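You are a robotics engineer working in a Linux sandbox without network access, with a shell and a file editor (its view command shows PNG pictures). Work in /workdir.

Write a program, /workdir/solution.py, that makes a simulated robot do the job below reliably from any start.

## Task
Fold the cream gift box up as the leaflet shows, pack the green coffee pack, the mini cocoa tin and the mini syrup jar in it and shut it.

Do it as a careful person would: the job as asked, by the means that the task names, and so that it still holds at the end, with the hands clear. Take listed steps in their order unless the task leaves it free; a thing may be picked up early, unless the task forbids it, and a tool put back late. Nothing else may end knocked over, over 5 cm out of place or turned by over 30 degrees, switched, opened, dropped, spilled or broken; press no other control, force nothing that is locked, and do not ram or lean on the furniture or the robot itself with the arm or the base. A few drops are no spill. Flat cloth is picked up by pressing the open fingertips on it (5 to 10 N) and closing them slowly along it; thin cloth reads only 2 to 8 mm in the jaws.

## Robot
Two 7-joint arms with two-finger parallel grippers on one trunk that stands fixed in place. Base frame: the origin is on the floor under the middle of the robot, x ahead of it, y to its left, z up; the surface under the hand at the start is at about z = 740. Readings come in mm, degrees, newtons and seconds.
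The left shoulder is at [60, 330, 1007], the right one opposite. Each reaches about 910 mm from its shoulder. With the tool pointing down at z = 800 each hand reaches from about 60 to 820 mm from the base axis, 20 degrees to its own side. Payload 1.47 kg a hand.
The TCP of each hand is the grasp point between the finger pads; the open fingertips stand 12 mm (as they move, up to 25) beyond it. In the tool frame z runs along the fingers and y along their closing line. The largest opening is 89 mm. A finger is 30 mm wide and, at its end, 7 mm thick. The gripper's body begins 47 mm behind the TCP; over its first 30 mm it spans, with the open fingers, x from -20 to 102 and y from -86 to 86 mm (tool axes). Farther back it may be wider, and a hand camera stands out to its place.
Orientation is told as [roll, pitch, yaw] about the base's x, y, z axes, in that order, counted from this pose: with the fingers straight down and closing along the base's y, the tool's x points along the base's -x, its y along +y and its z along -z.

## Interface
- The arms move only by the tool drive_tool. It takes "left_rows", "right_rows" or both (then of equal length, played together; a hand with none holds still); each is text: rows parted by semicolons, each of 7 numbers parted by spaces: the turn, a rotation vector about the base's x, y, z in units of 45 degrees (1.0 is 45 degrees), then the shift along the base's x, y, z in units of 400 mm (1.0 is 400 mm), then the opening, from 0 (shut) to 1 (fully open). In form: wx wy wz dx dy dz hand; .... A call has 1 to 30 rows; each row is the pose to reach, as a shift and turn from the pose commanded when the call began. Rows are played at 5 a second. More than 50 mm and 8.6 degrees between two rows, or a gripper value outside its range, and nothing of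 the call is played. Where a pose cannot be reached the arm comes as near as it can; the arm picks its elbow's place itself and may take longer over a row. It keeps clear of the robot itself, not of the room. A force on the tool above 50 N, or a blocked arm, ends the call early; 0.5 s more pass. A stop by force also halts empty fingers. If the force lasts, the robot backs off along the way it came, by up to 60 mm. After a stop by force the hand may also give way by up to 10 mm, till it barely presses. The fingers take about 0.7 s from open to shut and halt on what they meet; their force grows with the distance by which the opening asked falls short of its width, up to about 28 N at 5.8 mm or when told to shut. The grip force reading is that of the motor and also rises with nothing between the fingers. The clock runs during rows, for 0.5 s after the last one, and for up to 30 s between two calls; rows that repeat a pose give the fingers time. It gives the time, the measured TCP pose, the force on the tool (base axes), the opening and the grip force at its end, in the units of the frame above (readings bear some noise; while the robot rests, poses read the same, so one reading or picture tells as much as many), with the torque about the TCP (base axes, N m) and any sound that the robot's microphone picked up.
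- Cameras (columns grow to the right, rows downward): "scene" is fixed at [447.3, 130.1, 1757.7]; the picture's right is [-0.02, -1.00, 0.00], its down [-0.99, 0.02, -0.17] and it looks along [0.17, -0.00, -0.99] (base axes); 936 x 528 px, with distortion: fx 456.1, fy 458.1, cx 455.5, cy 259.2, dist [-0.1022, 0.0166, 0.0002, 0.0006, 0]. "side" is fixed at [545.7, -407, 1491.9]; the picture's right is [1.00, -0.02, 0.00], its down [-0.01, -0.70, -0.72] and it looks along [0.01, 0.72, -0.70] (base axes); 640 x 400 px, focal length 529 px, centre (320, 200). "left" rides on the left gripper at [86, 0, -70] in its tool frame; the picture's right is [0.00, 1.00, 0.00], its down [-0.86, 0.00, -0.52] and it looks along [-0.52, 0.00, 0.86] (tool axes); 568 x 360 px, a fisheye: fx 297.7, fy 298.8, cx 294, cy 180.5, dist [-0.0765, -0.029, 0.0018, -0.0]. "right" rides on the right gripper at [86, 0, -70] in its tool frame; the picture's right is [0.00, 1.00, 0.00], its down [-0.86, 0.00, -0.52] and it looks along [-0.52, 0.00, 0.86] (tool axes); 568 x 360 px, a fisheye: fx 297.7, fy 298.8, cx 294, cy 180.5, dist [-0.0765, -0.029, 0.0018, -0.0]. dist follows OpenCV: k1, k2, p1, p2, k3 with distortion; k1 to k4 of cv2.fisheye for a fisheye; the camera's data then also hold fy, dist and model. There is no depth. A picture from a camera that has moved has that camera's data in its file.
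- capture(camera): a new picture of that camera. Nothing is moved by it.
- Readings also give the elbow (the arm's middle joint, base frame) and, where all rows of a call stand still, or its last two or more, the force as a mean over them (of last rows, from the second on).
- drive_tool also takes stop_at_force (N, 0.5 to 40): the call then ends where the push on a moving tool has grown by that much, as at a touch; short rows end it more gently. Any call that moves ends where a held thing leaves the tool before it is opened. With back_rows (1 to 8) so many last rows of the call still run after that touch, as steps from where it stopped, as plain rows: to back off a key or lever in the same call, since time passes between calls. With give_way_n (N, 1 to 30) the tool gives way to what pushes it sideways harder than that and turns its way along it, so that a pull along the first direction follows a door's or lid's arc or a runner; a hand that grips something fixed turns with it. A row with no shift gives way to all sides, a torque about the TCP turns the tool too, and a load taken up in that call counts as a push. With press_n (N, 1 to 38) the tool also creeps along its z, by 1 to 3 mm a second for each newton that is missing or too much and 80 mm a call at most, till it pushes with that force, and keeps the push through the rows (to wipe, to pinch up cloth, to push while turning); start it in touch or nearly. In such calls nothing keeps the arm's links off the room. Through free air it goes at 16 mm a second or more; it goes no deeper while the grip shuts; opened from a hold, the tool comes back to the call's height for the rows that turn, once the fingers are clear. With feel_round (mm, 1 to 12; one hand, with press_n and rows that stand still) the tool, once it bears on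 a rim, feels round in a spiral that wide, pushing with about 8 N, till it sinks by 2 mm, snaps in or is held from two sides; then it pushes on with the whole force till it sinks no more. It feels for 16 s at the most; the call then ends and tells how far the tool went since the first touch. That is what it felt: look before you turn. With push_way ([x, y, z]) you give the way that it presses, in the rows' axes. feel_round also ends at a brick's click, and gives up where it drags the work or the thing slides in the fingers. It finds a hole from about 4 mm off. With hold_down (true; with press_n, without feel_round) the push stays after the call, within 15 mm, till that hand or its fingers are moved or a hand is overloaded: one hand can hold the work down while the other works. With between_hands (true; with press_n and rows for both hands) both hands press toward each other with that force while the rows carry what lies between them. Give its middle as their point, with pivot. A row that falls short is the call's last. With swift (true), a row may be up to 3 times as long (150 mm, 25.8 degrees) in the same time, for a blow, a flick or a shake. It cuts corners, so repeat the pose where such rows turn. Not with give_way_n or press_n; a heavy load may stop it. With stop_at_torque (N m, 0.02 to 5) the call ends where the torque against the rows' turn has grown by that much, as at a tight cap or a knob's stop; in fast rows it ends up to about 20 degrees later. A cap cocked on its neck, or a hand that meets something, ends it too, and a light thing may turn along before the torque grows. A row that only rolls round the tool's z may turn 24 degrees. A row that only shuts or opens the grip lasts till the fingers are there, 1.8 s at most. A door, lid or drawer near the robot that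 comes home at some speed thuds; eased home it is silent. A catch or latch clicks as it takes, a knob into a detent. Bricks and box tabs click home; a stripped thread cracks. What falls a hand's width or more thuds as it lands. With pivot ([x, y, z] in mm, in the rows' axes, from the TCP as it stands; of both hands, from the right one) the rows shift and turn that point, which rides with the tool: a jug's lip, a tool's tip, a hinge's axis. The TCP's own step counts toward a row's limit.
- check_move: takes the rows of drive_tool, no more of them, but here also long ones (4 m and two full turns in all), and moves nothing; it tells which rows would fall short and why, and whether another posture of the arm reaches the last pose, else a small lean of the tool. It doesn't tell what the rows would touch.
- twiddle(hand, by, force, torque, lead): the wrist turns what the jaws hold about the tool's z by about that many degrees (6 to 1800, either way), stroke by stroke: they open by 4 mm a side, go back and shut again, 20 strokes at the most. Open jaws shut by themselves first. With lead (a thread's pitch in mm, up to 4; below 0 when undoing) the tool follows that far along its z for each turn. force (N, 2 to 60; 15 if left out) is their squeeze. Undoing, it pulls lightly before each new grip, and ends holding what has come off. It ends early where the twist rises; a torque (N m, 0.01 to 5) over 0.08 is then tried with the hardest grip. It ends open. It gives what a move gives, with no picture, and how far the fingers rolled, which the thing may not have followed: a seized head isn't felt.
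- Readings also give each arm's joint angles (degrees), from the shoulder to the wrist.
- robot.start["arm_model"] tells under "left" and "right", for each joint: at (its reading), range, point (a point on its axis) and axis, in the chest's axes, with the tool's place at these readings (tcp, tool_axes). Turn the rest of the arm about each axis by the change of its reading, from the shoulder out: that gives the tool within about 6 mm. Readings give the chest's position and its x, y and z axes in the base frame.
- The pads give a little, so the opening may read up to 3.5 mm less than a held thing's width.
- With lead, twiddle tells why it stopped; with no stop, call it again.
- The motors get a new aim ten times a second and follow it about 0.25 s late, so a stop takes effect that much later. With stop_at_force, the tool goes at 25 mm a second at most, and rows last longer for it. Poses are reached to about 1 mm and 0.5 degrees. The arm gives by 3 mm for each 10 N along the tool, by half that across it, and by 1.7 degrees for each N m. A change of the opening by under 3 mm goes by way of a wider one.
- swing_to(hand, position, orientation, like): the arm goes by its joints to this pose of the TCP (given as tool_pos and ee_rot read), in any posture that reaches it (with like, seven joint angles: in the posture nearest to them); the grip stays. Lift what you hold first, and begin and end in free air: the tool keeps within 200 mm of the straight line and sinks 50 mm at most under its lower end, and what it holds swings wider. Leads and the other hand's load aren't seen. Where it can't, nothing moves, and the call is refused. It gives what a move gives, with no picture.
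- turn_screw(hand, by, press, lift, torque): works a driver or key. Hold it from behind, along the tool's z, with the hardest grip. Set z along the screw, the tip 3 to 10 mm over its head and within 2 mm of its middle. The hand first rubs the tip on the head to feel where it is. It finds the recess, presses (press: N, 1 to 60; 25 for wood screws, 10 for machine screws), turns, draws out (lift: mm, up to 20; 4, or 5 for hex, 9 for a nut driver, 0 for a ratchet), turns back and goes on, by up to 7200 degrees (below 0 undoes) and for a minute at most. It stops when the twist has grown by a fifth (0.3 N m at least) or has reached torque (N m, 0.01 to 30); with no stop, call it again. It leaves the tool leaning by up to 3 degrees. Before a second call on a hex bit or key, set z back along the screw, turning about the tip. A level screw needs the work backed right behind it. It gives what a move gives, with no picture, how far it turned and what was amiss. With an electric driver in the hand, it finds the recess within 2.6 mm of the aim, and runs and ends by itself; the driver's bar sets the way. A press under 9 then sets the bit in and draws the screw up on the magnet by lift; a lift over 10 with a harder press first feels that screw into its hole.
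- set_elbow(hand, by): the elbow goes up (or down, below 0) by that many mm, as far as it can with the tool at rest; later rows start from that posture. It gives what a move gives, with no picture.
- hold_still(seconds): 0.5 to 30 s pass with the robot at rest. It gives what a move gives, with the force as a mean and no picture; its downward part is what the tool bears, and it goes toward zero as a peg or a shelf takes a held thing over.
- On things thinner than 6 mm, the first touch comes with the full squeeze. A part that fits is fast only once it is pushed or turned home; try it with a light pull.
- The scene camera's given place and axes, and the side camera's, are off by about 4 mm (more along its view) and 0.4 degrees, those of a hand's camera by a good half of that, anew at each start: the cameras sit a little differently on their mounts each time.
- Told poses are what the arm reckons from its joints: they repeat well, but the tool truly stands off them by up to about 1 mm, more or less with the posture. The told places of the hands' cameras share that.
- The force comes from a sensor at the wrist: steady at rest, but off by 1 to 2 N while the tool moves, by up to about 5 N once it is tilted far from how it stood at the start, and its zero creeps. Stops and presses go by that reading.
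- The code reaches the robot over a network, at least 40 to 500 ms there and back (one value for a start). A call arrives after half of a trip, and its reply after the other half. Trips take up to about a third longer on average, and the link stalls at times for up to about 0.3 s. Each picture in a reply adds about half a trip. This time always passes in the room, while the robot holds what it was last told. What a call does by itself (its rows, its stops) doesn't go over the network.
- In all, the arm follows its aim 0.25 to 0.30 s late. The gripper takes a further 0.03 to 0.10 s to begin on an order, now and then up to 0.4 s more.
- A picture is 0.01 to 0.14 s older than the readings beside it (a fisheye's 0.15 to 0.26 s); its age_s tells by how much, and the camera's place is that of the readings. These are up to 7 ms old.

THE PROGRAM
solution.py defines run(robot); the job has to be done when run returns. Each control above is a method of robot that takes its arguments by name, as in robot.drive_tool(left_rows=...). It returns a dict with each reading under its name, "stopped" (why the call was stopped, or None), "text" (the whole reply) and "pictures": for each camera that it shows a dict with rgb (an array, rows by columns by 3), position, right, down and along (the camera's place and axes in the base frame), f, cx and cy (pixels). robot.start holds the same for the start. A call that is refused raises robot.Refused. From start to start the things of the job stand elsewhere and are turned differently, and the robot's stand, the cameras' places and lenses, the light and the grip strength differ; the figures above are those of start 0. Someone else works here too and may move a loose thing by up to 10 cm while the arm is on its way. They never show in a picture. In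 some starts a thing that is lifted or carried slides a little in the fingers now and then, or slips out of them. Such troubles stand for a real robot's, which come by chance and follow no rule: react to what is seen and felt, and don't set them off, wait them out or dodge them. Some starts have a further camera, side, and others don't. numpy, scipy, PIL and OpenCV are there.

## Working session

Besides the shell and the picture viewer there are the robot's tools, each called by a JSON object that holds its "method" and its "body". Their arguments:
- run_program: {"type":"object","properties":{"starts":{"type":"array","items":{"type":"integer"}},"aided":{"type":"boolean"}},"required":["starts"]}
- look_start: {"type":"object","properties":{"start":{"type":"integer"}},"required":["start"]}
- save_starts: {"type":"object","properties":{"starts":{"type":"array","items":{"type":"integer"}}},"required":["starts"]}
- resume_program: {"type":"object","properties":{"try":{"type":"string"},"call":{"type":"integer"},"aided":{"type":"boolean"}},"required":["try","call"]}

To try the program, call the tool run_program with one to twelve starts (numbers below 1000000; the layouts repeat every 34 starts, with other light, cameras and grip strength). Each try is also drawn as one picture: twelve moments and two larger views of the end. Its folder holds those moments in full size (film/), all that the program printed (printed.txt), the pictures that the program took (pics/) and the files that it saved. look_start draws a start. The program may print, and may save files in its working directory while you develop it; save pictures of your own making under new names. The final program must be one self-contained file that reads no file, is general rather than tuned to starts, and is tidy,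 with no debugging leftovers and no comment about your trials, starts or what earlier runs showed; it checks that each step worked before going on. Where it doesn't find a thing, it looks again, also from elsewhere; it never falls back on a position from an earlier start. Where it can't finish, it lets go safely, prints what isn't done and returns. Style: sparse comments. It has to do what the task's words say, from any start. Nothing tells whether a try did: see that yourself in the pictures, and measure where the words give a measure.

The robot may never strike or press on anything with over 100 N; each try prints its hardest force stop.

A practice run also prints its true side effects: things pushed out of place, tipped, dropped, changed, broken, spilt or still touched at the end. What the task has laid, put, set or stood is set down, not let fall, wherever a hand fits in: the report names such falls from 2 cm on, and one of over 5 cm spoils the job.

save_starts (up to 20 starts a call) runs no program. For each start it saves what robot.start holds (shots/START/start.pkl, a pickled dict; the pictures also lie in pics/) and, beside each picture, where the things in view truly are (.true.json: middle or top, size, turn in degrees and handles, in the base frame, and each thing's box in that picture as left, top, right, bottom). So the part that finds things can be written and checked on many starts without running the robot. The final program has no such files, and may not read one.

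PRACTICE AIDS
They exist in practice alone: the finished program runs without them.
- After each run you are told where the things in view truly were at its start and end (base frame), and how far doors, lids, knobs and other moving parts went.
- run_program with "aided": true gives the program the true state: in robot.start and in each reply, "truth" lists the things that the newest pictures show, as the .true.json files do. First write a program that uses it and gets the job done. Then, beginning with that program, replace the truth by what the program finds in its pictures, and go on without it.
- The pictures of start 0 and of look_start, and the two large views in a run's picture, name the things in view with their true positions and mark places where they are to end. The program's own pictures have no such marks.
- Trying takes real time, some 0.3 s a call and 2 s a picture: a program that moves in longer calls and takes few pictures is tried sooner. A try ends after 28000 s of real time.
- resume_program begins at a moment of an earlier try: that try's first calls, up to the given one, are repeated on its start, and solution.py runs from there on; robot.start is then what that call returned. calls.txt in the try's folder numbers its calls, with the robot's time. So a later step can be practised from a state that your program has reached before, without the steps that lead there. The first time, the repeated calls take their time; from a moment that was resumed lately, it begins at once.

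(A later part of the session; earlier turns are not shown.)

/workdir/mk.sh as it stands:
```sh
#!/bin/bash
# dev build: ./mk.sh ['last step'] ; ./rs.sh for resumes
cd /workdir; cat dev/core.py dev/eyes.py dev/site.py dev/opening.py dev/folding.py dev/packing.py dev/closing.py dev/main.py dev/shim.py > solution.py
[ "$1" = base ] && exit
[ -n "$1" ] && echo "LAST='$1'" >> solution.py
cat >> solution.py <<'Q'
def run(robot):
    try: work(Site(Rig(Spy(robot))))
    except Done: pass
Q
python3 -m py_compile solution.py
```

```bash
cd /workdir && sed -n 900,1300p solution.py
```

```text
    """How far the lowest fingertip corner lies below the tip's middle."""
    return -min((R @ [x, y, 0])[2] for x in (-15, 15) for y in (-gap / 2 - 6, gap / 2 + 6))


def leaning(side, camera, lean, toward=0.):
    """The hand leaning out to one side of the box, and toward its front."""
    return rot(Y, -toward) @ rot(X, -side * lean) @ tool(-Z, camera)


def pin_path(box, x, y, R):
    pin = box.at([x, y, CARD + 4 + lowest(R, 0)], R, 0)
    return [backed(pin, 60), pin]


class Lift:
    """Gets the fingers' narrow sides under the edge of the front wall, which lies flat, and raises it.

    One finger drags the edge up by friction; the other stays low and then takes it over."""
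    GAP = 26

    def __init__(self, box, y, camera, lean):
        self.edge, self.camera, self.lean, self.level = box.sub([-HALF_DEPTH - HEIGHT, y, 0]), camera, lean, 0.

    def pose(self, finger, x, z=0., lean=0., yaw=0., roll=0.):
        R = rot(Y, -lean) @ rot(Z, yaw) @ rot(X, roll) @ tool(-Z, self.camera * X)
        y = finger * (self.GAP / 2 + 3)
        corner = tip(self.GAP, 15 * self.camera, -y * self.camera)
        floor = lowest(R, self.GAP) + (R @ (corner - tip(self.GAP)))[2]
        return self.edge.at([x, y, self.level + max(z, floor)], R, self.GAP, corner)

    def low(self, x, z=0.):
        return self.pose(1, x, z, yaw=-4, roll=-.7)

    def swap(self, x):
        return [self.pose(1, x + .5 * k / 3, yaw=-4, roll=7.5 * k / 3) for k in (1, 2, 3)] + [
            self.pose(1, x + .5, roll=7.5), self.pose(-1, x + .5, yaw=6, roll=7.5)]

    def arc(self, x):
        path = []
        for a in (7, 10, 14, 19, 25, 32, 40, 50, 60, 70, 80):
            lean = np.interp(a, [4, 25, 60, 90], [0, self.lean, self.lean, 10])
            under, fade = np.interp(a, [10, 30, 60], [3, 5, 12]), max(0, 1 - a / 40)
            path.append(self.pose(-1, x * (.4 + .6 * fade) + HEIGHT * (1 - cos(a)) + under * sin(lean),
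                                  HEIGHT * sin(a) - under * cos(lean), lean, 6 * fade, 7.5 * fade))
        over = [self.pose(-1, HEIGHT + 2 - 38 * cos(a), 38 * sin(a), 10) for a in (95, 110, 123, 110, 90, 70, 50)]
        return path + over + [self.pose(-1, 5, 42, 12), self.pose(-1, 0, 75, 5)]

    def path(self):
        return [self.low(20, 45), self.low(-7)] + self.arc(5)[1::2]

    def sound(self, rig, h):
        """Takes the table's level from the top of the card, since the edge may overhang the table."""
        rig.go(h, self.low(20, 45), self.low(20, CARD + 3), step=25)
        start = rig.cmd[h][0][2]
        touch = rig.feel(h, -Z, 1.5, 7, .8)
        if touch is None:
            raise Trouble('the front wall was not felt')
        self.level = 3 - start + rig.cmd[h][0][2] + touch / 3 + .4

    def run(self, rig, h, push):
        rig.go(h, self.low(20, 8), self.low(-7, 8), self.low(-7, 3), self.low(-7), step=12)
        rest = rig.force(h)
        for x in np.arange(-1, 20, 1.5):
            rig.go(h, self.low(x), step=2.5)
            f = self.edge.R.T @ (rig.force(h) - rest)
            if -f[0] - .4 * max(f[2], 0) > push:
                rig.go(h, *self.swap(x), turn=3)
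                rig.go(h, *self.arc(x + .5), step=9, turn=5)
                return True
        rig.go(h, self.low(x, 45))
        return False


def plan_lift(site):
    """Which hand lifts the front wall and how, and how the other pins the base meanwhile."""
    rig, box, best = site.rig, site.box, None
    hands = sorted(HANDS, key=lambda h: -SIDE[h] * (-box.R[1, 0] - .3))
    for h, lean, camera in itertools.product(hands, (25, 14), (-1, 1)):
        away = box.R.T @ (SIDE[OTHER[h]] * Y - .4 * X)
        y = -36 if away[1] > 0 else 36
        lift = Lift(box, y, camera, lean)
        if site.clearance(lift.edge.out([[-20, -12, 0], [-20, 12, 0]])).min() < 22:
            lift = Lift(box, -y, camera, lean)
        plan = rig.choose(h, [lift.path()])
        if plan.least < (best[0] if best else 0):
            continue
        ways = sorted((-90, -60, -30, 0, 30, 60, 90), key=lambda a: -(rot(Z, a) @ X) @ away)
        pins = [pin_path(box, 10, 10 * sin(a), rot(Z, a) @ rot(Y, 35) @ tool(-Z, side)) for a in ways[:4] for side in (X, -Y, Y)]
        pin = rig.choose(OTHER[h], pins, plan)
        least = min(plan.least, pin.least) - (lean < 25) * 8
        if not best or least > best[0]:
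            best = least, h, lift, plan, pin.path
        if least > 18:
            break
    return best if best and best[0] > 4 else None


def draw_nearer(site):
    """Pushes a blank whose front wall faces away, and is out of reach, toward the robot by that wall's edge."""
    rig, box, outline = site.rig, site.box, site.outline()

    def free(shift):
        return site.clearance(box.out(outline + shift)).min() > 10 and box.out(shift + 55 * X)[0] > site.edges[0] + 60

    shifts = [shift for a in (0, -16, 16) for shift in itertools.takewhile(free, np.outer(range(30, 161, 10), rot(Z, a) @ X))]
    if not shifts:
        raise Trouble('neither hand can get at the front wall')
    shift = min(shifts, key=lambda shift: box.out(shift)[0] + abs(shift[1]))

    def path(camera, lean):
        R = rot(Y, lean) @ tool(-Z, camera * X)
        start = box.at([-HALF_DEPTH - HEIGHT - 29, -155 * shift[1] / shift[0], lowest(R, 46) + 4], R, 46)
        return [shifted(start, box.R @ by) for by in (46 * Z, 0 * Z, shift + 14 * X, shift + 130 * Z)]

    options = [(h, rig.choose(h, [path(camera, lean) for lean in (10, 20) for camera in (1, -1)])) for h in HANDS]
    h, plan = max(options, key=lambda option: option[1].score)
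    rig.go(h, rig.follow(h, plan).path[1], step=25)
    touch = rig.feel(h, -Z, 1.5, 9, .8)
    if touch is None:
        raise Trouble('the table was not felt')
    rig.move(h, Z * (touch / 3 + .3))
    rig.move(h, box.R @ (shift + 14 * X), step=10)
    rig.move(h, box.R @ [-10, 0, 60])
    site.place(box.sub(shift))
    rig.park(h)


def raise_front(site):
    rig = site.rig
    site.loose.add('front')
    site.shape({})
    for attempt in range(6):
        choice = plan_lift(site)
        if not choice:
            draw_nearer(site)
            site.locate(HANDS)
            continue
        _, h, lift, plan, pin = choice
        other = OTHER[h]
        rig.follow(h, plan)
        rig.enter(other, pin, beside=plan)
        done, box = False, site.box
        if site.locate() < 15:
            rig.go(other, pin[-1], step=25)
            rig.press(other, 30)
            if site.locate() < 15:
                lift.edge = site.box.sub(box.into(lift.edge.o))
                lift.sound(rig, h)
                done = lift.run(rig, h, 7) or lift.run(rig, h, 5)
            rig.go(other, pin[-1], shifted(pin[-1], 10 * Z), step=6)
            rig.go(other, pin[0])
        rig.park(other, h)
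        site.locate(HANDS)
        if done:
            return site.confirm('front', 54, 30)
    raise Trouble('the front wall could not be raised')


SLOPES = 60, 75, 90


def home_of(site):
    """Where the box is folded: square to the robot, in easy reach of both hands and with room round it."""
    front, right, _ = site.edges
    spots = [Frame.flat(front + x, right + y, 0) for x in range(55, 280, 10) for y in (105, 120, 135)]
    reach = np.r_[site.outline(), [[u, 235, 0] for u in (-75, -20, 35, 95)], [[170, v, 0] for v in (-90, 0, 90, 150)]]
    return max(spots, key=lambda spot: 4 * min(site.clearance(spot.out(reach)).min(), 25)
               - .5 * abs(spot.o[1] - 60) - abs(spot.o[0] - 470))


def route(site, goal, turn):
    """Frames along which the blank slides clear of other things to a goal, and the least clearance on the way."""
    start, cell, turns = site.box, 14., max(1, round(abs(turn) / 5))
    front, right, _ = site.edges
    outline = site.outline()
    outlines = [outline @ rot(Z, goal.yaw - turn * k / turns).T for k in range(turns + 1)]
    scale = np.array([cell, cell, 2.5 * abs(turn) / turns])

    @functools.cache
    def room(node):
        middle = goal.o + [cell * node[0], cell * node[1], 0]
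        return min(site.clearance(middle + outlines[node[2]]).min(), middle[0] - front - 20, middle[1] - right - 20)

    first = (*np.round((start.o - goal.o)[:2] / cell).astype(int), turns)
    heap, came = [(0, 0, first, None)], {}
    while (0, 0, 0) not in came:
        _, cost, node, before = heapq.heappop(heap)
        if node in came:
            continue
        came[node] = before
        for step in itertools.product((-1, 0, 1), (-1, 0, 1), (0, -1)):
            to = tuple(a + b for a, b in zip(node, step))
            if to not in came and to[2] >= 0:
                total = cost + np.linalg.norm(scale * step) + .15 * np.clip(25 - room(to), 0, 40) ** 2
                heapq.heappush(heap, (total + 1.3 * np.linalg.norm(scale * to), total, to, node))
    nodes = [(0, 0, 0)]
    while came[nodes[-1]]:
        nodes.append(came[nodes[-1]])
    smooth = ndimage.uniform_filter1d(np.array(nodes[::-1], float), 3, axis=0)[2:-1:2]
    frames = [Frame.flat(*goal.o[:2] + cell * node[:2], goal.yaw - turn * node[2] / turns) for node in smooth]
    return frames + [goal], min(map(room, nodes[:max(len(nodes) - 3, 1)]))


def front_grip(box, y, camera, gap=0., lean=0.):
    """Fingers astride the front wall where it stands upright."""
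    R = leaning(camera, camera * Y, lean)
    return box.at([-HALF_DEPTH, y, CARD / 2 + 13 + lowest(R, 0)], R, gap)


def front_catch(box, y, camera, rest, slope):
    """Fingers at a slope close on the front wall. They follow its edge, which would jam on a pad."""
    R = rot(Y, slope - 90) @ tool(-Z, camera * Y)

    def astride(wall, play):
        across = 38 * np.tan(np.radians(slope - wall))
        gap = abs(across) + CARD + play
        u, v, w = [-HALF_DEPTH - HEIGHT * cos(wall), y, CARD / 2 + HEIGHT * sin(wall)] + rot(Y, slope - 90) @ [across / 2, 0, -38]
        return box.at([u, v, max(w, 6 + lowest(R, gap) - 4 * cos(slope))], R, gap)

    return [backed(astride(rest, 18), 65), astride(rest, 18), *[astride(wall, 6) for wall in np.linspace(rest, slope, 4)]]


def leaned(box, grip, angle):
    """The hand that holds the front wall, with that wall at an angle."""
    return turned(grip, box.out([-HALF_DEPTH, 0, CARD / 2]), box.R @ Y, angle - 90)


def tipped(box, grip, angle):
    """The hand that holds the front wall, with the base raised about its back edge."""
    return shifted(grip, box.R @ [1 - cos(angle), 0, sin(angle)] * 2 * HALF_DEPTH)


def plan_carry(site, home):
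    """A hand, its grip and the frames through which it takes the blank: all the way home if it can."""
    rig, box = site.rig, site.box
    turn = wrap(home.yaw - box.yaw)
    routes = [route(site, home, t) for t in [turn] + [turn - 360 * np.sign(turn)] * int(abs(turn) > 140)]
    routes.sort(key=lambda found: -min(found[1], 15))
    options = []
    for part in (1, .6, .3):
        for (frames, room), (h, y, camera) in itertools.product(routes, (
                ('right', -60, -1), ('right', 60, 1), ('left', 60, 1), ('left', -60, -1), ('right', -60, 1), ('left', 60, -1))):
            frames = frames[:max(1, round(part * len(frames)))]
            path = [front_grip(frame, y, camera) for frame in [box] + frames]
            last = (h, y, camera) == ('right', -60, -1) and frames[-1] is home
            if last:
                grip = path[-1]
                path += [*[tipped(home, grip, a) for a in (45, 90, 45)], grip, leaned(home, grip, 45), grip]
            elif len(routes[0][0]) < 3:
                continue
            plan = rig.choose(h, [front_catch(box, y, camera, site.angles['front'], slope) + path for slope in SLOPES], enough=15)
            options.append((min(plan.least, 15) + min(room, 10) + 10 * part + 3 * last, h, y, camera, frames, plan, last))
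            if plan.least > 15 and room > 5:
                return options[-1][1:]
    return max(options, key=lambda option: option[0])[1:]


def bring_home(site):
    """Takes the box by its front wall to where it is folded. The right hand ends holding that wall upright."""
    rig = site.rig
    for attempt in range(8):
        site.locate(HANDS)
        site.confirm('front', 54, 30)
        site.spot_items(site.look('scene'))
        h, y, camera, frames, plan, last = plan_carry(site, home_of(site))
        rig.follow(h, plan)
        if site.locate() > 8:
            continue
        catch = front_catch(site.box, y, camera, site.angles['front'], SLOPES[plan.number])
        rig.go(h, catch[1], step=25, touch=15)
        rig.go(h, *catch[2:], step=8, turn=5)
        rig.take(h, 'front wall', 1.2, 5)
        rig.go(h, *[front_grip(frame, y, camera) for frame in [site.box] + frames], step=15, turn=5)
        rig.bear(h, 2)
        site.place(frames[-1])
        site.shape({'front': 90})
        if last:
            site.look_from(site.box.out([60, 150, 0]), [X, rot(Z, 45) @ X, Y, -Y], 200)
            if site.locate() < 20:
                return
        rig.held.pop(h)
        rig.go(h, *front_catch(site.box, y, camera, 54, 90)[::-1], step=8)
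        rig.park(h)
    raise Trouble('the box could not be brought to a place for folding')


def stand_off(R, normal):
    """How far the shut fingers stand out from their tip's middle along a direction."""
    return max(normal @ R @ p for x in (-1, 1) for y in (-1, 1) for p in ([15 * x, 6 * y, 0], [8 * x, 13 * y, -10]))


def hold_front(site, h):
    """Sees to it that this hand holds the front wall upright, and gives its pose."""
    rig = site.rig
    if not rig.holder('front wall'):
        bring_home(site)
    if rig.holder('front wall') != h:
        box, side = site.box, SIDE[h]
        astride = front_grip(box, 60 * side, side, 24, lean=7)
        rig.enter(h, [backed(astride, 70), astride], later=[tipped(box, astride, 32), leaned(box, astride, 58), astride])
        rig.go(h, astride, step=25, touch=15)
        rig.take(h, 'front wall', 1.2, 5)
        rig.release(OTHER[h], 24, 90)
    return rig.cmd[h]


def raise_back(site):
    """Creases the back wall's hinge by tipping the base up, then bends that wall well past upright."""
    grip = hold_front(site, 'right')
    rig, box = site.rig, site.box

    def push(angle, r, below=0):
        return box.at([HALF_DEPTH + r * cos(angle), 40, r * sin(angle) - below], rot(X, -35) @ tool(-Z, X), 0, tip(0, -15))

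    def pushes(*steps):
        return [push(*step) for step in steps]

    pin = pin_path(box, 73, 50, rot(Y, 22) @ rot(X, -28) @ tool(-Z, X))
    rig.perform('left', ('left', pin, 25, lambda: rig.press('left', 30)),
                ('right', [tipped(box, grip, a) for a in (*range(10, 91, 10), 80, 70, 60, 50, 40)], 18),
                ('left', [pin[-1], shifted(pin[-1], 6 * Z)], 8),
                ('left', [backed(pin[-1], 65), push(50, 240)], 40),
                ('right', [tipped(box, grip, a) for a in (30, 20, 10, 0)], 18),
                ('left', pushes((38, 220), (35, 208, 20), *[(a, 196, 22) for a in (40, 50, 60, 70)]), 20),
                ('right', [leaned(box, grip, 70)], 20),
                ('left', pushes((80, 196, 22), (90, 196, 30)), 20),
                ('right', [leaned(box, grip, 45)], 20),
                ('left', pushes((98, 150), (105, 115), (115, 110)), 20),
                ('left', pushes((125, 110), (135, 110), (143, 110), (148, 110)), 8),
                ('left', pushes((130, 110), (115, 110), (100, 110), (85, 110), (80, 150), (75, 196), (75, 230)), 20),
                ('right', [grip], 20))
    site.loose.add('lid')
    site.confirm('back', 68, 52)
    shift = home_of(site).o - box.o
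    if np.linalg.norm(shift) > 25:
        rig.park('left')
        rig.move('right', shift, step=15)
        site.place(Frame(box.o + shift, box.R))


def ear_sweep(box, side, end, wall_angle):
    """The shut fingertips push an ear of the front (end -1) or back (end 1) wall round its hinge."""
    hinge = np.array([end * HALF_DEPTH, side * EAR_HINGE, CARD / 2])
    up = np.array([end * cos(wall_angle), 0, sin(wall_angle)])
    inward = np.array([-end * sin(wall_angle), 0, cos(wall_angle)])
    path = []
    for a in (*range(-20, 141, 20), 155):
        along, normal = cos(a) * side * Y + sin(a) * inward, cos(a) * inward - sin(a) * side * Y
        toward = np.interp(a, [60, 140], [0, 20]) * (end > 0)
        R = leaning(side, rot(Z, .7 * side * toward) @ (-side * Y), 45, toward)
        u, v, w = hinge + 20 * up + 30 * along - (stand_off(R, normal) + CARD / 2) * normal
        path.append(box.at([u, v, max(w, lowest(R, 0) + 4)], R, 0))
    return path


def fold_side(site, side):
    """Turns both ears of one side in, then tips the base to get under the side wall and raises that."""
    h, other = HAND[side], HAND[-side]
    grip = hold_front(site, other)
    site.locate()
    rig, box = site.rig, site.box

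    def at(u, v, w, lean=45, point=None):
        return box.at([u, side * v, w], leaning(side, -side * Y, lean), 0, point)

    def under(v, w, lean=45):
        return at(-22, v, w, lean, tip(0, 15))

    rear, front = ear_sweep(box, side, 1, site.angles['back']), ear_sweep(box, side, -1, 90)
    rise = [under(HALF_WIDTH + r * cos(a), r * sin(a), lean)
            for a, r, lean in ((22, 97, 45), (34, 96, 45), (47, 96, 42), (60, 97, 36), (74, 97, 30), (88, 97, 25))]
    rig.perform(h, (h, [at(95, 175, 65), *rear], 14),
                (h, [*rear[-2:3:-1], at(0, 160, 40), at(-75, 160, 40)], 25),
                (h, front, 14),
                (h, [*front[-2:3:-1], at(-25, 170, 45), under(220, 55), under(218, 26)], 25),
                (other, [tipped(box, grip, 16), tipped(box, grip, 32)], 18),
                (h, [under(190, 26)], 15),
                (other, [leaned(box, grip, 58)], 10),
                (h, rise, 14),
                (h, [*rise[-2:1:-1], under(185, 70, 40), under(185, 110, 35)], 25),
                (other, [grip], 20))
    site.shape({h + ' front ear': 83, h + ' back ear': 76})
    site.confirm(h + ' wall', 36, 18)


def draw_down(site, h, floor, rest, forward=0.):
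    """Moves a pinch down, free of sideways load, until the fingertips are this low or the push is high."""
    rig, R = site.rig, site.box.R
    for _ in range(14):
        f = R.T @ (rig.force(h) - rest)
        if rig.point(h, tip(0))[2] < TABLE + floor or f[2] > 41:
            break
        rig.move(h, R @ [f[0] / 5 - forward, np.clip(f[1] / 2, -2, 2), -5 if f[2] < 22 else -2.5], step=3)
    rig.bear(h, 5, rest)


def take_ears(site):
    """The right hand pinches both ears of its side and draws the back one down, which sets its wall upright."""
    hold_front(site, 'left')
    rig = site.rig
```

```bash
cd /workdir && sed -n 1300,1680p solution.py
```

```text
    def at(u, w, gap, v=EAR_HINGE):
        return site.box.at([u, -v, w], leaning(-1, -X, 0, 9), gap)

    for attempt in range(3):
        site.locate()
        rig.enter('right', [at(7, 80, 30, 96), at(7, 26, 30), at(0, 0, 0)])
        rig.go('right', at(7, 27, 30, 96), step=20, touch=15)
        rest = rig.force('right')
        rig.go('right', at(7, 27, 10), step=4)
        rig.take('right', 'pair of ears', 1.5, 6.5)
        draw_down(site, 'right', max(8, 28 - .75 * (90 - site.angles['back'])), rest, 1)
        if site.gauge('back', 86) > 80:
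            rig.release('left', 24, 90)
            site.locate()
            return site.confirm('front', 90, 80)
        rig.release('right', 30, 70)
        site.gauge('back', 68)
    raise Trouble('the back wall could not be drawn upright')


def roll_over(site, side):
    """Stands a side wall up, rolls its inner wall over the ears and presses the tabs into their slots."""
    rig, box, h = site.rig, site.box, HAND[side]

    def at(v, w, gap, lean=0, point=None, u=-4, yaw=0):
        return box.at([u, side * v, w], leaning(side, rot(Z, side * yaw) @ -X, lean, 8), gap, point)

    def heel(v, w, lean, yaw):
        return at(v, w, 0, lean, tip(0, 15 * sin(yaw), -side * 14 * cos(yaw)) - 10 * Z, -12, yaw)

    def inner(v, w, lean, gap, u=-12, yaw=0):
        return at(v, w, gap, lean, tip(gap, 0, -side * (gap / 2 + 3)), u, yaw)

    def approach(yaw):
        if h + ' rim' in site.angles:
            return [heel(150, 28, 20, yaw), heel(125, 45, 15, .6 * yaw), inner(100, 62, 8, 20), inner(80, 60, 0, 36)]
        rise = [heel(HALF_WIDTH + r * cos(a), r * sin(a), lean, yaw * min(1, 1.4 - a / 100)) for a, r, lean in
                ((14, 130, 20), (18, 102, 24), (30, 98, 30), (45, 96, 34), (60, 96, 32), (75, 96, 28), (88, 96, 25))]
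        return rise + [inner(90 - r * sin(a) + 5 * cos(a), 54 + r * cos(a), lean, gap, yaw=yaw * max(60 - a, 0) / 140)
                       for a, r, lean, gap in ((20, 38, 20, 10), (40, 35, 15, 20), (60, 31, 10, 28), (80, 28, 5, 36))]

    down = [inner(63, 54, 0, 36), *[inner(63, w, 0, 36, -4) for w in (42, 30, 18)]]
    clicks = rig.clicks
    for attempt in range(3):
        path = rig.enter(h, *[approach(yaw) + down for yaw in (70, 0, 90)], later=[at(89, 100, 0)]).path
        rig.go(h, *path[:-8], step=14)
        rig.go(h, *path[-8:], step=8)
        site.shape({h + ' ' + part: angle for part, angle in LOCKED.items()})
        rest = rig.force(h)
        rig.go(h, *[at(EAR_HINGE - .25 * (gap - 10), 18, gap) for gap in (28, 28, 20, 20, 14, 14, 10, 10)], step=4)
        if rig.grip(h, 6.3) < 11.5:
            draw_down(site, h, 13, rest)
        rig.grip(h, 16)
        rig.go(h, at(89, 16, 30), at(89, 66, 30), step=15)
        rig.grip(h, 0)
        rest = rig.force(h)
        rig.go(h, at(89, 60, 0), step=10)
        if rig.feel(h, -Z, 3, 8, 2):
            rig.bear(h, 20 if rig.clicks > clicks else 28, rest)
        rig.go(h, at(89, 64, 0), at(89, 100, 0), step=15)
        if rig.clicks > clicks:
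            return site.locked.add(h)
    raise Trouble('the tabs of the %s wall did not click home' % h)


def hold_side(site, side):
    rig, h = site.rig, HAND[side]
    site.locate()
    astride = site.box.at([-12, side * EAR_HINGE, 38], leaning(side, -X, 0, 16), 28)
    rig.enter(h, [backed(astride, 50), astride])
    rig.go(h, astride, step=25, touch=15)
    rig.take(h, 'side wall', 8, 11.5)
    rig.move(h, -3 * Z)


def lock_left(site):
    if 'left' not in site.locked:
        take_ears(site)
        roll_over(site, 1)


def lock_right(site):
    rig = site.rig
    if 'right' not in site.locked:
        hold_side(site, 1)
        if rig.holder('pair of ears'):
            rig.release('right', 30, 90)
        site.loose.discard('front')
        site.shape({'front': 84, 'back': 85})
        site.locate()
        roll_over(site, -1)
        rig.release('left', 28, 70)
    rig.park('right')


def grasp(frame, item, lean, width, floor=0.):
    """The left hand astride an item that stands at a frame, leaning to that frame's -x."""
    return frame.at([0, 0, floor + item.size[2] - 14], leaning(1, -X, 0, lean), min(width + 20, SPAN))


def slot_of(site, item):
    return site.box.sub([*item.slot, 0])


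def carry_path(site, pick, put):
    """Low, and round the open lid."""
    gate = site.box.out([np.clip(400 - site.box.o[0], -25, 25), 250, 0])
    up, over = shifted(pick, CARRY * Z), shifted(put, CARRY * Z)
    gate[2] = up[0][2]
    first, second = (np.linalg.norm(gate - pose[0]) for pose in (up, over))
    return [up, (gate, *between(up, over, first / (first + second))[1:]), over]


def grasps(site, item, turns, leans):
    """The ways to take an item (heading, lean, width) that keep fingers and camera off its neighbours, roomiest first."""
    found = []
    for turn, lean in itertools.product(turns, leans):
        heading = wrap(turn + (site.box.yaw if item.round else item.frame.yaw))
        width = item.size[0] if turn % 180 else item.size[1]
        points = [(x, y * (width / 2 + 20), 0) for x in (-22, 0, 15) for y in (-1, 1)]
        points += [(x, y, 0) for x in (-100, -130) for y in (-22, 22)] * (lean > 20)
        room = site.clearance(Frame.flat(*item.frame.o[:2], heading).out(points), item).min()
        if room > 0:
            found.append((min(room, 12) - .3 * lean - .03 * abs(wrap(heading - site.box.yaw - 30)), heading, lean, width))
    return [way[1:] for way in sorted(found, reverse=True)]


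def free_spot(site, item):
    """A clear place beside the box, within easy reach."""
    spots = [site.box.out([x, y, 0]) for x in range(-40, 161, 20) for y in range(220, 341, 20)]
    return max((spot for spot in spots if spot[0] > site.edges[0] + 50),
               key=lambda spot: min(site.clearance(spot, item), 95) - .1 * np.linalg.norm(spot - site.box.out([0, 260, 0])))


def plan_pick(site, item):
    """A grasp and a plan that take an item to its slot, or else to a spot where it is easier to take."""
    options = []
    for direct in (True, False):
        turns = range(0, 360, 30) if item.round else range(0, 360, 180 if direct else 90)
        ways, paths = grasps(site, item, turns, (16, 26) if direct else (5, 16, 28, 40))[:8], []
        spots = [None if direct else Frame.flat(*free_spot(site, item)[:2], 0 if width == item.size[1] else 80) for _, _, width in ways]
        for (heading, lean, width), spot in zip(ways, spots):
            pick = grasp(Frame.flat(*item.frame.o[:2], heading), item, lean, width)
            put = grasp(spot or slot_of(site, item), item, lean, width)
            carry = carry_path(site, pick, put) if direct else [shifted(pose, CARRY * Z) for pose in (pick, put)]
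            paths.append([shifted(pick, HOVER * Z), pick, *carry, put])
        if paths:
            plan = site.rig.choose('left', paths, enough=12)
            options.append((min(plan.least, 12) + 4 * direct, plan, ways[plan.number], spots[plan.number]))
            if plan.least > 8:
                break
    if not options:
        raise Trouble('there is no room to take the ' + item.name)
    return max(options, key=lambda option: option[0])[1:]


def set_down(site, put, width):
    """Lowers the load until it bears, lets go and backs off."""
    rig = site.rig
    rig.go('left', shifted(put, 22 * Z, 0), step=12, touch=8)
    if rig.feel('left', -Z, 2.5, 32, 2) is None:
        raise Trouble('the load met no floor')
    rig.release('left', width + 7, 90)


def pack(site, item):
    rig = site.rig
    for attempt in range(6):
        site.find(item)
        plan, (heading, lean, width), spot = plan_pick(site, item)
        rig.follow('left', plan)
        before = item.frame
        if not site.spot(item, site.look('left')):
            rig.park('left')
            continue
        turn = 0 if item.round else wrap(2 * (item.frame.yaw - before.yaw)) / 2
        if np.linalg.norm(item.frame.o - before.o) > 12 or abs(turn) > 12:
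            continue
        pick = grasp(Frame.flat(*item.frame.o[:2], heading + turn), item, lean, width)
        rig.go('left', shifted(pick, 50 * Z), step=25)
        rig.go('left', pick, step=12, touch=8)
        rig.take('left', item.name, width - 5, width + 4)
        if spot:
            put = grasp(spot, item, lean, width)
            rig.go('left', *[shifted(pose, CARRY * Z, 0) for pose in (pick, put)], step=25)
            item.frame = spot.sub([0, 0, 0], rot(Z, 90 * (width != item.size[1])))
            set_down(site, put, width)
            continue
        carry = carry_path(site, pick, grasp(slot_of(site, item), item, lean, width, CARD))
        rig.go('left', *[shifted(pose, 0, 0) for pose in carry[:2]], step=25)
        site.locate()
        put = grasp(slot_of(site, item), item, lean, width, CARD)
        rig.go('left', shifted(put, CARRY * Z, 0), step=25)
        set_down(site, put, width)
        item.packed = True
        return
    raise Trouble('the %s could not be taken' % item.name)


def lid_frame(box, opening, back=85):
    """x from the hinge along the lid, z out of its inner face."""
    return box.sub([HALF_DEPTH + HEIGHT * cos(back), 0, CARD / 2 + HEIGHT * sin(back)], rot(Y, opening - 180))


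def tuck_frame(box, angle):
    return lid_frame(box, 95).sub([LID, 0, 0], rot(Y, -angle))


def bend_tuck(site):
    """Bends the tuck flap just so far that its spring will hold the lid shut."""
    hold_side(site, 1)
    rig, box = site.rig, site.box

    def at(angle, gap, y=-58):
        return tuck_frame(box, angle).at([24, y, 0], tool(Y, -X), gap)

    start = site.angles.get('tuck', 0)
    rig.enter('right', [at(start, 36, -150), at(start, 36), at(60, 0), at(114, 0)])
    rig.go('right', at(start, 36), step=20, touch=10)
    rig.take('right', 'tuck flap', 1.2, 5)
    rig.go('right', *[at(a, 0) for a in (15, 30, 45, 60, 75, 90, 102, 114, 100, 85, 70, 58) if a > start])
    site.shape({'tuck': 58})
    rig.release('right', 30, 95)
    rig.release('left', 24, 50)


def fold_wing(site, side):
    """Folds a wing flat onto the lid, so that it springs back to square. The other hand holds the lid by its tuck."""
    site.locate()
    rig, h, other = site.rig, HAND[side], HAND[-side]
    lid = lid_frame(site.box, 95)

    def at(angle):
        along, normal = cos(angle) * side * Y + sin(angle) * Z, cos(angle) * Z - sin(angle) * side * Y
        yaw = np.interp(angle, [0, 90, 170], [-15, 0, 25])
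        R = tool(-side * Y - np.tan(np.radians(yaw)) * Z - .2 * X, X)
        return lid.at([58, side * WING_HINGE, 0] + 31 * along - (stand_off(R, normal) + CARD / 2) * normal, R, 0)

    sweep = [at(a) for a in (-25, *range(0, 161, 20), 170, 180)]
    holds = [tuck_frame(site.box, 58).at([9, side * v, 0], tool(-X, -side * Y), 32) for v in (40, 0, -40)]
    rig.go(other, rig.enter(other, *[[backed(hold, 60), hold] for hold in holds]).path[1], step=25, touch=10)
    rig.take(other, 'tuck flap', 1.2, 5)
    rig.move(other, -3 * Z)
    rig.enter(h, [backed(sweep[0], 50)] + sweep)
    rig.go(h, *sweep, step=10, turn=5)
    rig.go(h, *sweep[-2:3:-1], step=20)
    rig.go(h, backed(rig.cmd[h], 60), step=25)
    rig.release(other, 24, 60)
    rig.park(other)
    site.look_from(site.box.out([0, 50 * side, 0]), [-X, rot(Z, -35) @ -X], 280)
    site.confirm(h + ' wing', 92, 45)


def lid_path(box, camera, start, back):
    """Poses that take the corner of lid and tuck, swing it down, lead the tuck in and press the lid shut."""
    def slant(opening):
        return np.clip(40, 65 - opening, 97 - opening)

    def at(opening, x, z, gap, finger):
        R = tool([-cos(slant(opening)), 0, sin(slant(opening))], camera)
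        lid = lid_frame(box, opening, np.interp(start - opening, [8, 25], [back, 92]))
        return lid.at([x, 10, z], R, gap, tip(gap, 0, finger * np.sign(R[2, 1]) * gap / 2))

    def corner(opening, bend, wide=0.):
        gap = (27 * sin(bend) + CARD) / cos(slant(opening)) + wide
        return at(opening, LID + 27 * cos(bend) + CARD / 2, 27 * sin(bend), gap, 1)

    take = [backed(corner(start, 56, 16), 55), corner(start, 56, 16), corner(start, 75, 10), corner(start - 2, 90, 4)]
    swing = [corner(opening, np.interp(opening, [45, 80], [120, 100])) for opening in (85, 75, 65, 55, 45) if opening < start - 5]
    lead = [corner(36, 122), corner(29, 122), corner(23, 118), corner(19, 108)]
    return take + swing + lead + [at(opening, LID - 26, -CARD / 2, 60, -1) for opening in (17, 8, -1)]


def backstop(box, back, yaw):
    """The way of the shut left hand to the back wall."""
    R = rot(Z, yaw) @ leaning(1, X, 60, -15)
    stop = box.at([HALF_DEPTH + 33 * cos(back) + 1.6 + stand_off(R, -X), 22, 33], R, 0)
    return [shifted(stop, box.R @ by) for by in ([25, 50, 50], [12, 0, 0], [0, 0, 0])]


def gauge_lid(site):
    """Finds the lid's angle from the whole outline of the box, seen from its right side."""
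    site.rig.park('right')
    site.shape({'back': 91, 'lid': 88})
    sides = [site.box.R @ rot(Z, angle) @ -Y for angle in (0, -35, 35)]
    view, _ = site.look_from(site.box.out([0, -110, 0]), sides, 230)
    site.locate()
    options = [{'lid': lid, 'tuck': 92 if lid > 62 else 56} for lid in range(88, -1, -4)]
    shares = [np.divide(*met([view], card_shape({**site.angles, **option}), site.box)) for option in options]
    site.shape(options[np.argmax(shares - .004 * np.arange(len(options)))])
    return site.angles['lid']


def shut_lid(site):
    """The right hand takes the corner of lid and tuck between its fingers; the left one backs the box."""
    site.locate(HANDS)
    rig, box, back = site.rig, site.box, site.angles['back']
    start = 180 - back - site.angles.get('lid', 0)
    paths = [lid_path(box, camera, start, back) for camera in (-Y, Y)]
    if start < 27:
        paths = [[backed(path[-3], 50)] + path[-3:] for path in paths]
    plan = rig.enter('right', *paths)
    way = rig.enter('left', *[backstop(box, back, yaw) for yaw in (-25, -10, 0)], beside=plan).path
    rig.go('left', *way[1:], step=20)
    rest = rig.force('right')[2]
    rig.go('right', *plan.path[:-6], step=9, turn=4)
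    for pose in plan.path[-6:]:
        rig.go('right', pose, step=6, turn=4)
        if rig.force('right')[2] - rest > 12:
            break
    rig.grip('right', 66)
    rig.go('right', backed(rig.cmd['right'], 60), step=12)
    rig.go('left', *way[1::-1], step=20)
    if gauge_lid(site) < 82:
        raise Trouble('the lid did not stay shut')


def steps_for(site):
    return [('find the box', site.survey),
            ('raise the front wall', lambda: raise_front(site)),
            ('raise the back wall', lambda: raise_back(site)),
            ('turn in the left ears', lambda: fold_side(site, 1)),
            ('turn in the right ears', lambda: fold_side(site, -1)),
            ('lock the left wall', lambda: lock_left(site)),
            ('lock the right wall', lambda: lock_right(site)),
            *[('pack the ' + item.name, lambda item=item: pack(site, item)) for item in site.items],
            ('bend the tuck flap', lambda: bend_tuck(site)),
            ('fold the right wing', lambda: fold_wing(site, -1)),
            ('fold the left wing', lambda: fold_wing(site, 1)),
            ('shut the lid', lambda: shut_lid(site))]


def stand_back(site):
    """Sets down any load, lets go and takes both hands away."""
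    rig = site.rig
    for h in HANDS:
        try:
            if h in rig.held and rig.gap(h) > 20:
                rig.feel(h, -Z, 2, 90, 3)
            if h in rig.held:
                rig.release(h, min(rig.gap(h) + 18, SPAN), 70)
            elif rig.cmd[h][0][2] < TABLE + 150:
                rig.go(h, backed(rig.cmd[h], 70), step=15)
        except (Trouble, rig.robot.Refused) as trouble:
            print('While letting go:', trouble)
    try:
        rig.park(*HANDS)
    except (Trouble, rig.robot.Refused) as trouble:
        print('While moving away:', trouble)


def work(site):
    steps = steps_for(site)
    for number, (name, step) in enumerate(steps):
        for attempt in range(4):
            try:
                step()
                break
            except (Trouble, site.rig.robot.Refused) as trouble:
                print('Trouble in the step "%s": %s' % (name, trouble))
                stand_back(site)
        else:
            print('Not done:', ', '.join(name for name, _ in steps[number:]))
            return
    stand_back(site)
    print('The box is folded, packed and shut.')


def run(robot):
    work(Site(Rig(robot)))
```

```bash
cd /workdir && ./mk.sh && wc -l solution.py && cat dev/shim.py && cat tmp/rep.py
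```

```text
1780 solution.py


# ---- dev shim ----
import builtins, json, time
np.set_printoptions(precision=1,suppress=True,linewidth=200)
_log=open('log.txt','w')
_jl=open('joints.txt','w')
def print(*a): builtins.print(*a,file=_log,flush=True)
MODEL={'left': {'at': [-66.89, -62.67, 31.98, 135.38, 28.77, 101.67, 135.32], 'range': [[-175.0, 175.0], [-116.0, 118.0], [-175.0, 175.0], [-3.0, 181.0], [-175.0, 175.0], [-95.0, 178.0], [-175.0, 175.0]], 'point': [[60.0, 330.0, 0.0], [60.0, 330.0, 0.0], [-42.2, 90.6, 134.5], [-8.6, 98.5, 174.1], [246.7, 297.7, 310.0], [246.7, 297.7, 310.0], [301.0, 350.9, 213.0]], 'axis': [[0.0, 0.0, -1.0], [-0.9198, 0.3925, 0.0], [0.3487, 0.8171, -0.4592], [-0.6847, 0.5566, 0.4705], [-0.6977, -0.6872, -0.2025], [-0.7016, 0.7126, -0.001], [-0.0009, 0.0006, 1.0]], 'slides': [False, False, False, False, False, False, False], 'tcp': [301.1, 350.8, 63.2], 'tool_axes': [[-1.0, 0.0021, -0.0009], [0.0021, 1.0, -0.0006], [0.0009, -0.0006, -1.0]]}, 'right': {'at': [36.18, 12.6, 6.88, 90.8, -1.54, 76.71, -136.75], 'range': [[-175.0, 175.0], [-116.0, 118.0], [-175.0, 175.0], [-3.0, 181.0], [-175.0, 175.0], [-95.0, 178.0], [-175.0, 175.0]], 'point': [[60.0, -330.0, 0.0], [60.0, -330.0, 0.0], [111.6, -292.3, 285.9], [148.9, -257.2, 274.6], [406.1, -18.1, 271.1], [406.1, -18.1, 271.1], [461.5, 34.0, 174.1]], 'axis': [[0.0, 0.0, 1.0], [-0.5903, 0.8072, 0.0], [0.1761, 0.1288, 0.9759], [-0.6804, 0.7323, 0.0261], [0.7088, 0.6668, -0.2302], [-0.6852, 0.7284, -0.0001], [-0.0001, -0.0003, -1.0]], 'slides': [False, False, False, False, False, False, False], 'tcp': [461.4, 33.9, 24.3], 'tool_axes': [[-1.0, -0.0001, 0.0001], [-0.0001, 1.0, -0.0003], [-0.0001, -0.0003, -1.0]]}}
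TRUTH={}; FRESH={}
class Spy:
    def __init__(s,robot):
        s.r=robot; s.start=dict(robot.start); s.start.setdefault('arm_model',MODEL); s.Refused=robot.Refused; s.n=0; s.t=s.start.get('t',0); s.note(s.start)
    def note(s,r):
        s.t=r.get('t',s.t)
        if 'left_joint angles' in r: _jl.write(json.dumps([s.n]+[r[h+k] for h in HANDS for k in('_joint angles','_tool_pos','_ee_rot','_elbow','_force','_finger_gap')])+'\n'); _jl.flush()
        if r.get('truth'):
            FRESH.clear()
            for t in r['truth']: k=t['name'].replace('cream gift box ',''); TRUTH[k]=FRESH[k]=t
        odd={k:v for k,v in r.items() if k not in('text','truth','pictures','t','stopped','arm_model','taken','age_s') and not k.startswith(('left_','right_','chest','stops so far','stopped')) and 'joints allow' not in k}
        if odd or r.get('stopped'): print('   ! call',s.n,(r.get('stopped') or '')[:90],str(odd)[:200])
    def __getattr__(s,name):
        def f(**kw):
            s.n+=1; r=getattr(s.r,name)(**kw); s.note(r)
            if name=='swing_to': print('   swing',kw['hand'],np.array(kw['like']).round(),np.array(r[kw['hand']+'_joint angles']).round(),r['t'])
            return r
        return f
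PIV={'front wall':(-51.4,0),'back wall':(51.4,0),'left outer wall':(0,93.2),'right outer wall':(0,-93.2),'cream gift box':(0,0)}
def truebox():
    t=TRUTH['cream gift box']; P=[];Q=[]
    for k,uv in PIV.items():
        if k in FRESH: P.append(uv); Q.append(FRESH[k].get('pivot',FRESH[k]['centre'])[:2])
    yaw=t['yaw']+90
    if len(P)<3: return Frame.flat(*t['centre'][:2],yaw)
    P=np.array(P,float);Q=np.array(Q,float); p=P-P.mean(0); q=Q-Q.mean(0)
    y2=np.degrees(np.arctan2((p[:,0]*q[:,1]-p[:,1]*q[:,0]).sum(),(p*q).sum())); yaw=yaw+np.clip(wrap(y2-yaw),-.5,.5)*.7
    return Frame.flat(*(Q.mean(0)-rot(Z,yaw)[:2,:2]@P.mean(0)),yaw)
SHORT={'front wall':'F','back wall':'B','lid':'lid','tuck flap':'tuck'}
for s_,S_ in(('left','L'),('right','R')): SHORT.update({s_+' front ear':S_+'fe',s_+' back ear':S_+'be',s_+' outer wall':S_+'o',s_+' wall top':S_+'t',s_+' inner wall':S_+'i',s_+' lid wing':S_+'w'})
def st(rig,tag,h=None,B=None):
    t=TRUTH.get('cream gift box')
    s='%s c%d t%.0f '%(tag,rig.robot.n,rig.robot.t)
    if h: s+='F%s gap%.1f/%.1f '%(rig.force(h) if B is None else B.R.T@rig.force(h),rig.gap(h),rig.reply.get(h+'_finger_force',0))
    if t: s+=' '.join('%s%s%.0f'%(v,'=' if k in FRESH else '~',TRUTH[k]['now']) for k,v in SHORT.items() if k in TRUTH and abs(TRUTH[k]['now'])>1.5)+' box%s %.0f t%s'%([int(c) for c in t['centre']],wrap(t['yaw']+90),t['tilt'])
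    print(s)
def snap(rig,c,name):
    p=rig.robot.capture(camera=c)['pictures'][c]; cv2.imwrite(name+'.png',p['rgb'][...,::-1]); json.dump({k:(v.tolist() if hasattr(v,'tolist') else v) for k,v in p.items() if k!='rgb'},open(name+'.json','w')); return p

def note(rig,tag,h=None): st(rig,tag+(' '+h[0].upper() if h else ''),h)

import pickle, base64
def _fr(f): return f and (f.o.tolist(),f.R.tolist())
def save_state(site,name):
    r=site.rig
    pickle.dump(dict(step=name,n=r.robot.n,box=_fr(site.box),edges=site.edges,wall=r.wall,leaflet=_fr(r.leaflet),mounts={k:v.tolist() for k,v in site.mounts.items()},
        angles=site.angles,loose=site.loose,locked=site.locked,items=[(_fr(i.frame),i.packed) for i in site.items],held=r.held,cmd={h:(c[0].tolist(),c[1].tolist(),float(c[2])) for h,c in r.cmd.items()},truth=TRUTH),open('state_%d.pkl'%r.robot.n,'wb'))
def load_state(robot,text):
    d=pickle.loads(base64.b64decode(text)); TRUTH.update(d['truth']); spy=Spy(robot); spy.n=d['n']; site=Site(Rig(spy)); r=site.rig
    fr=lambda f: f and Frame(f[0],np.array(f[1]))
    site.box,site.edges,r.wall,r.leaflet,site.angles,site.loose,r.held=fr(d['box']),d['edges'],d['wall'],fr(d['leaflet']),d['angles'],d['loose'],d['held']
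    for k,v in d['mounts'].items(): site.mounts[k][:]=v
    for i,(f,p) in zip(site.items,d['items']): i.frame,i.packed=fr(f),p
    r.cmd={h:(np.array(c[0]),np.array(c[1]),c[2]) for h,c in d['cmd'].items()}
    site.locked=d.get('locked',set()); site.shape({})
    return site,d['step']
_steps_for=steps_for
FIRST=LAST=None
def steps_for(site):
    steps=_steps_for(site); names=[n for n,_ in steps]
    steps=steps[names.index(FIRST) if FIRST else 0:names.index(LAST)+1 if LAST else None]
    def wrapped(name,step):
        def f():
            if hasattr(site.rig.robot,'n'): save_state(site,name)
            step()
            if name==LAST: save_state(site,(names+[''])[names.index(name)+1]); raise Done
        return f
    return [(n,wrapped(n,s)) for n,s in steps]
class Done(Exception): pass
VERB=False
_play=Rig.play
def _vplay(rig,paths,*a,**k):
    _play(rig,paths,*a,**k)
    if VERB:
        h=list(paths)[0]; B=truebox() if TRUTH else WORLD
        st(rig,'   . %s %s'%(h[0].upper(),B.into(rig.point(h,tip(rig.gap(h))))),h)
Rig.play=_vplay
import sys,glob,re,json,numpy as np
for d in sorted(glob.glob('/workdir/runs/%s*'%sys.argv[1])):
    L=open(d+'/log.txt').read().split('\n'); print('#',d.split('/')[-1]); step=''; o=[]
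    for l in L:
        c=re.search(r' c(\d+) ',l); c=c and c.group(1)
        if l.startswith('=='): step=l[3:].split(' c')[0] if False else re.sub(r' c\d+.*','',l[3:]); continue
        if l.startswith(('Trouble','While','Not done','The box')): o.append('\n  '+l[:190]+'\n ')
        elif l.startswith('   !') and 'click' not in l: o.append('\n  '+l[3:200]+'\n ')
        elif l.startswith('resync'): o.append('%s@%s'%(l[:13],c))
        elif l.startswith('plan') and int(l.split()[3])<10: o.append('low%s[%s]@%s'%(l.split()[3],step,c))
        elif l.startswith('gauge'):
            m=re.match(r'gauge (.*) (\d+) \((\d+)/(\d+)\)',l); k={'front':'F','back':'B','left wall':'Lo','right wall':'Ro','left wing':'Lw','right wing':'Rw'}[m.group(1)]
            t=re.search(r' %s[=~](-?\d+)'%k,l); o.append('%s%s/%s'%(k,m.group(2),t and t.group(1)))
        elif l.startswith('locate'):
            m=re.match(r'locate \[ *(\S+) +(\S+) *\] (\S+) share (\S+)/(\S+) .*box\[(-?\d+), (-?\d+), \d+\] (-?\d+)',l)
            if m:
                v=list(map(float,m.groups())); e=np.hypot(v[0]-v[5],v[1]-v[6])
                if e>3.5 or abs((v[2]-v[7]+180)%360-180)>2 or max(v[3:5])<.35: o.append('loc(e%.0f,%.0fdeg,s%.2f)@%s'%(e,(v[2]-v[7]+180)%360-180,max(v[3:5]),c))
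        elif l.startswith(('down at','edge at','lid angle')): o.append(re.sub(r' [LR]? ?c\d+.*','',l)[:44])
    print(' ',' '.join(o))
    J=[json.loads(k) for k in open(d+'/joints.txt').read().split('\n') if k]
    big=[(j[0],h,round(np.linalg.norm(j[5+6*k]))) for j in J for k,h in enumerate('LR') if np.linalg.norm(j[5+6*k])>33]
    print('  forces>33:',big[:1],max(big,key=lambda b:b[2]) if big else '',len(big))
```

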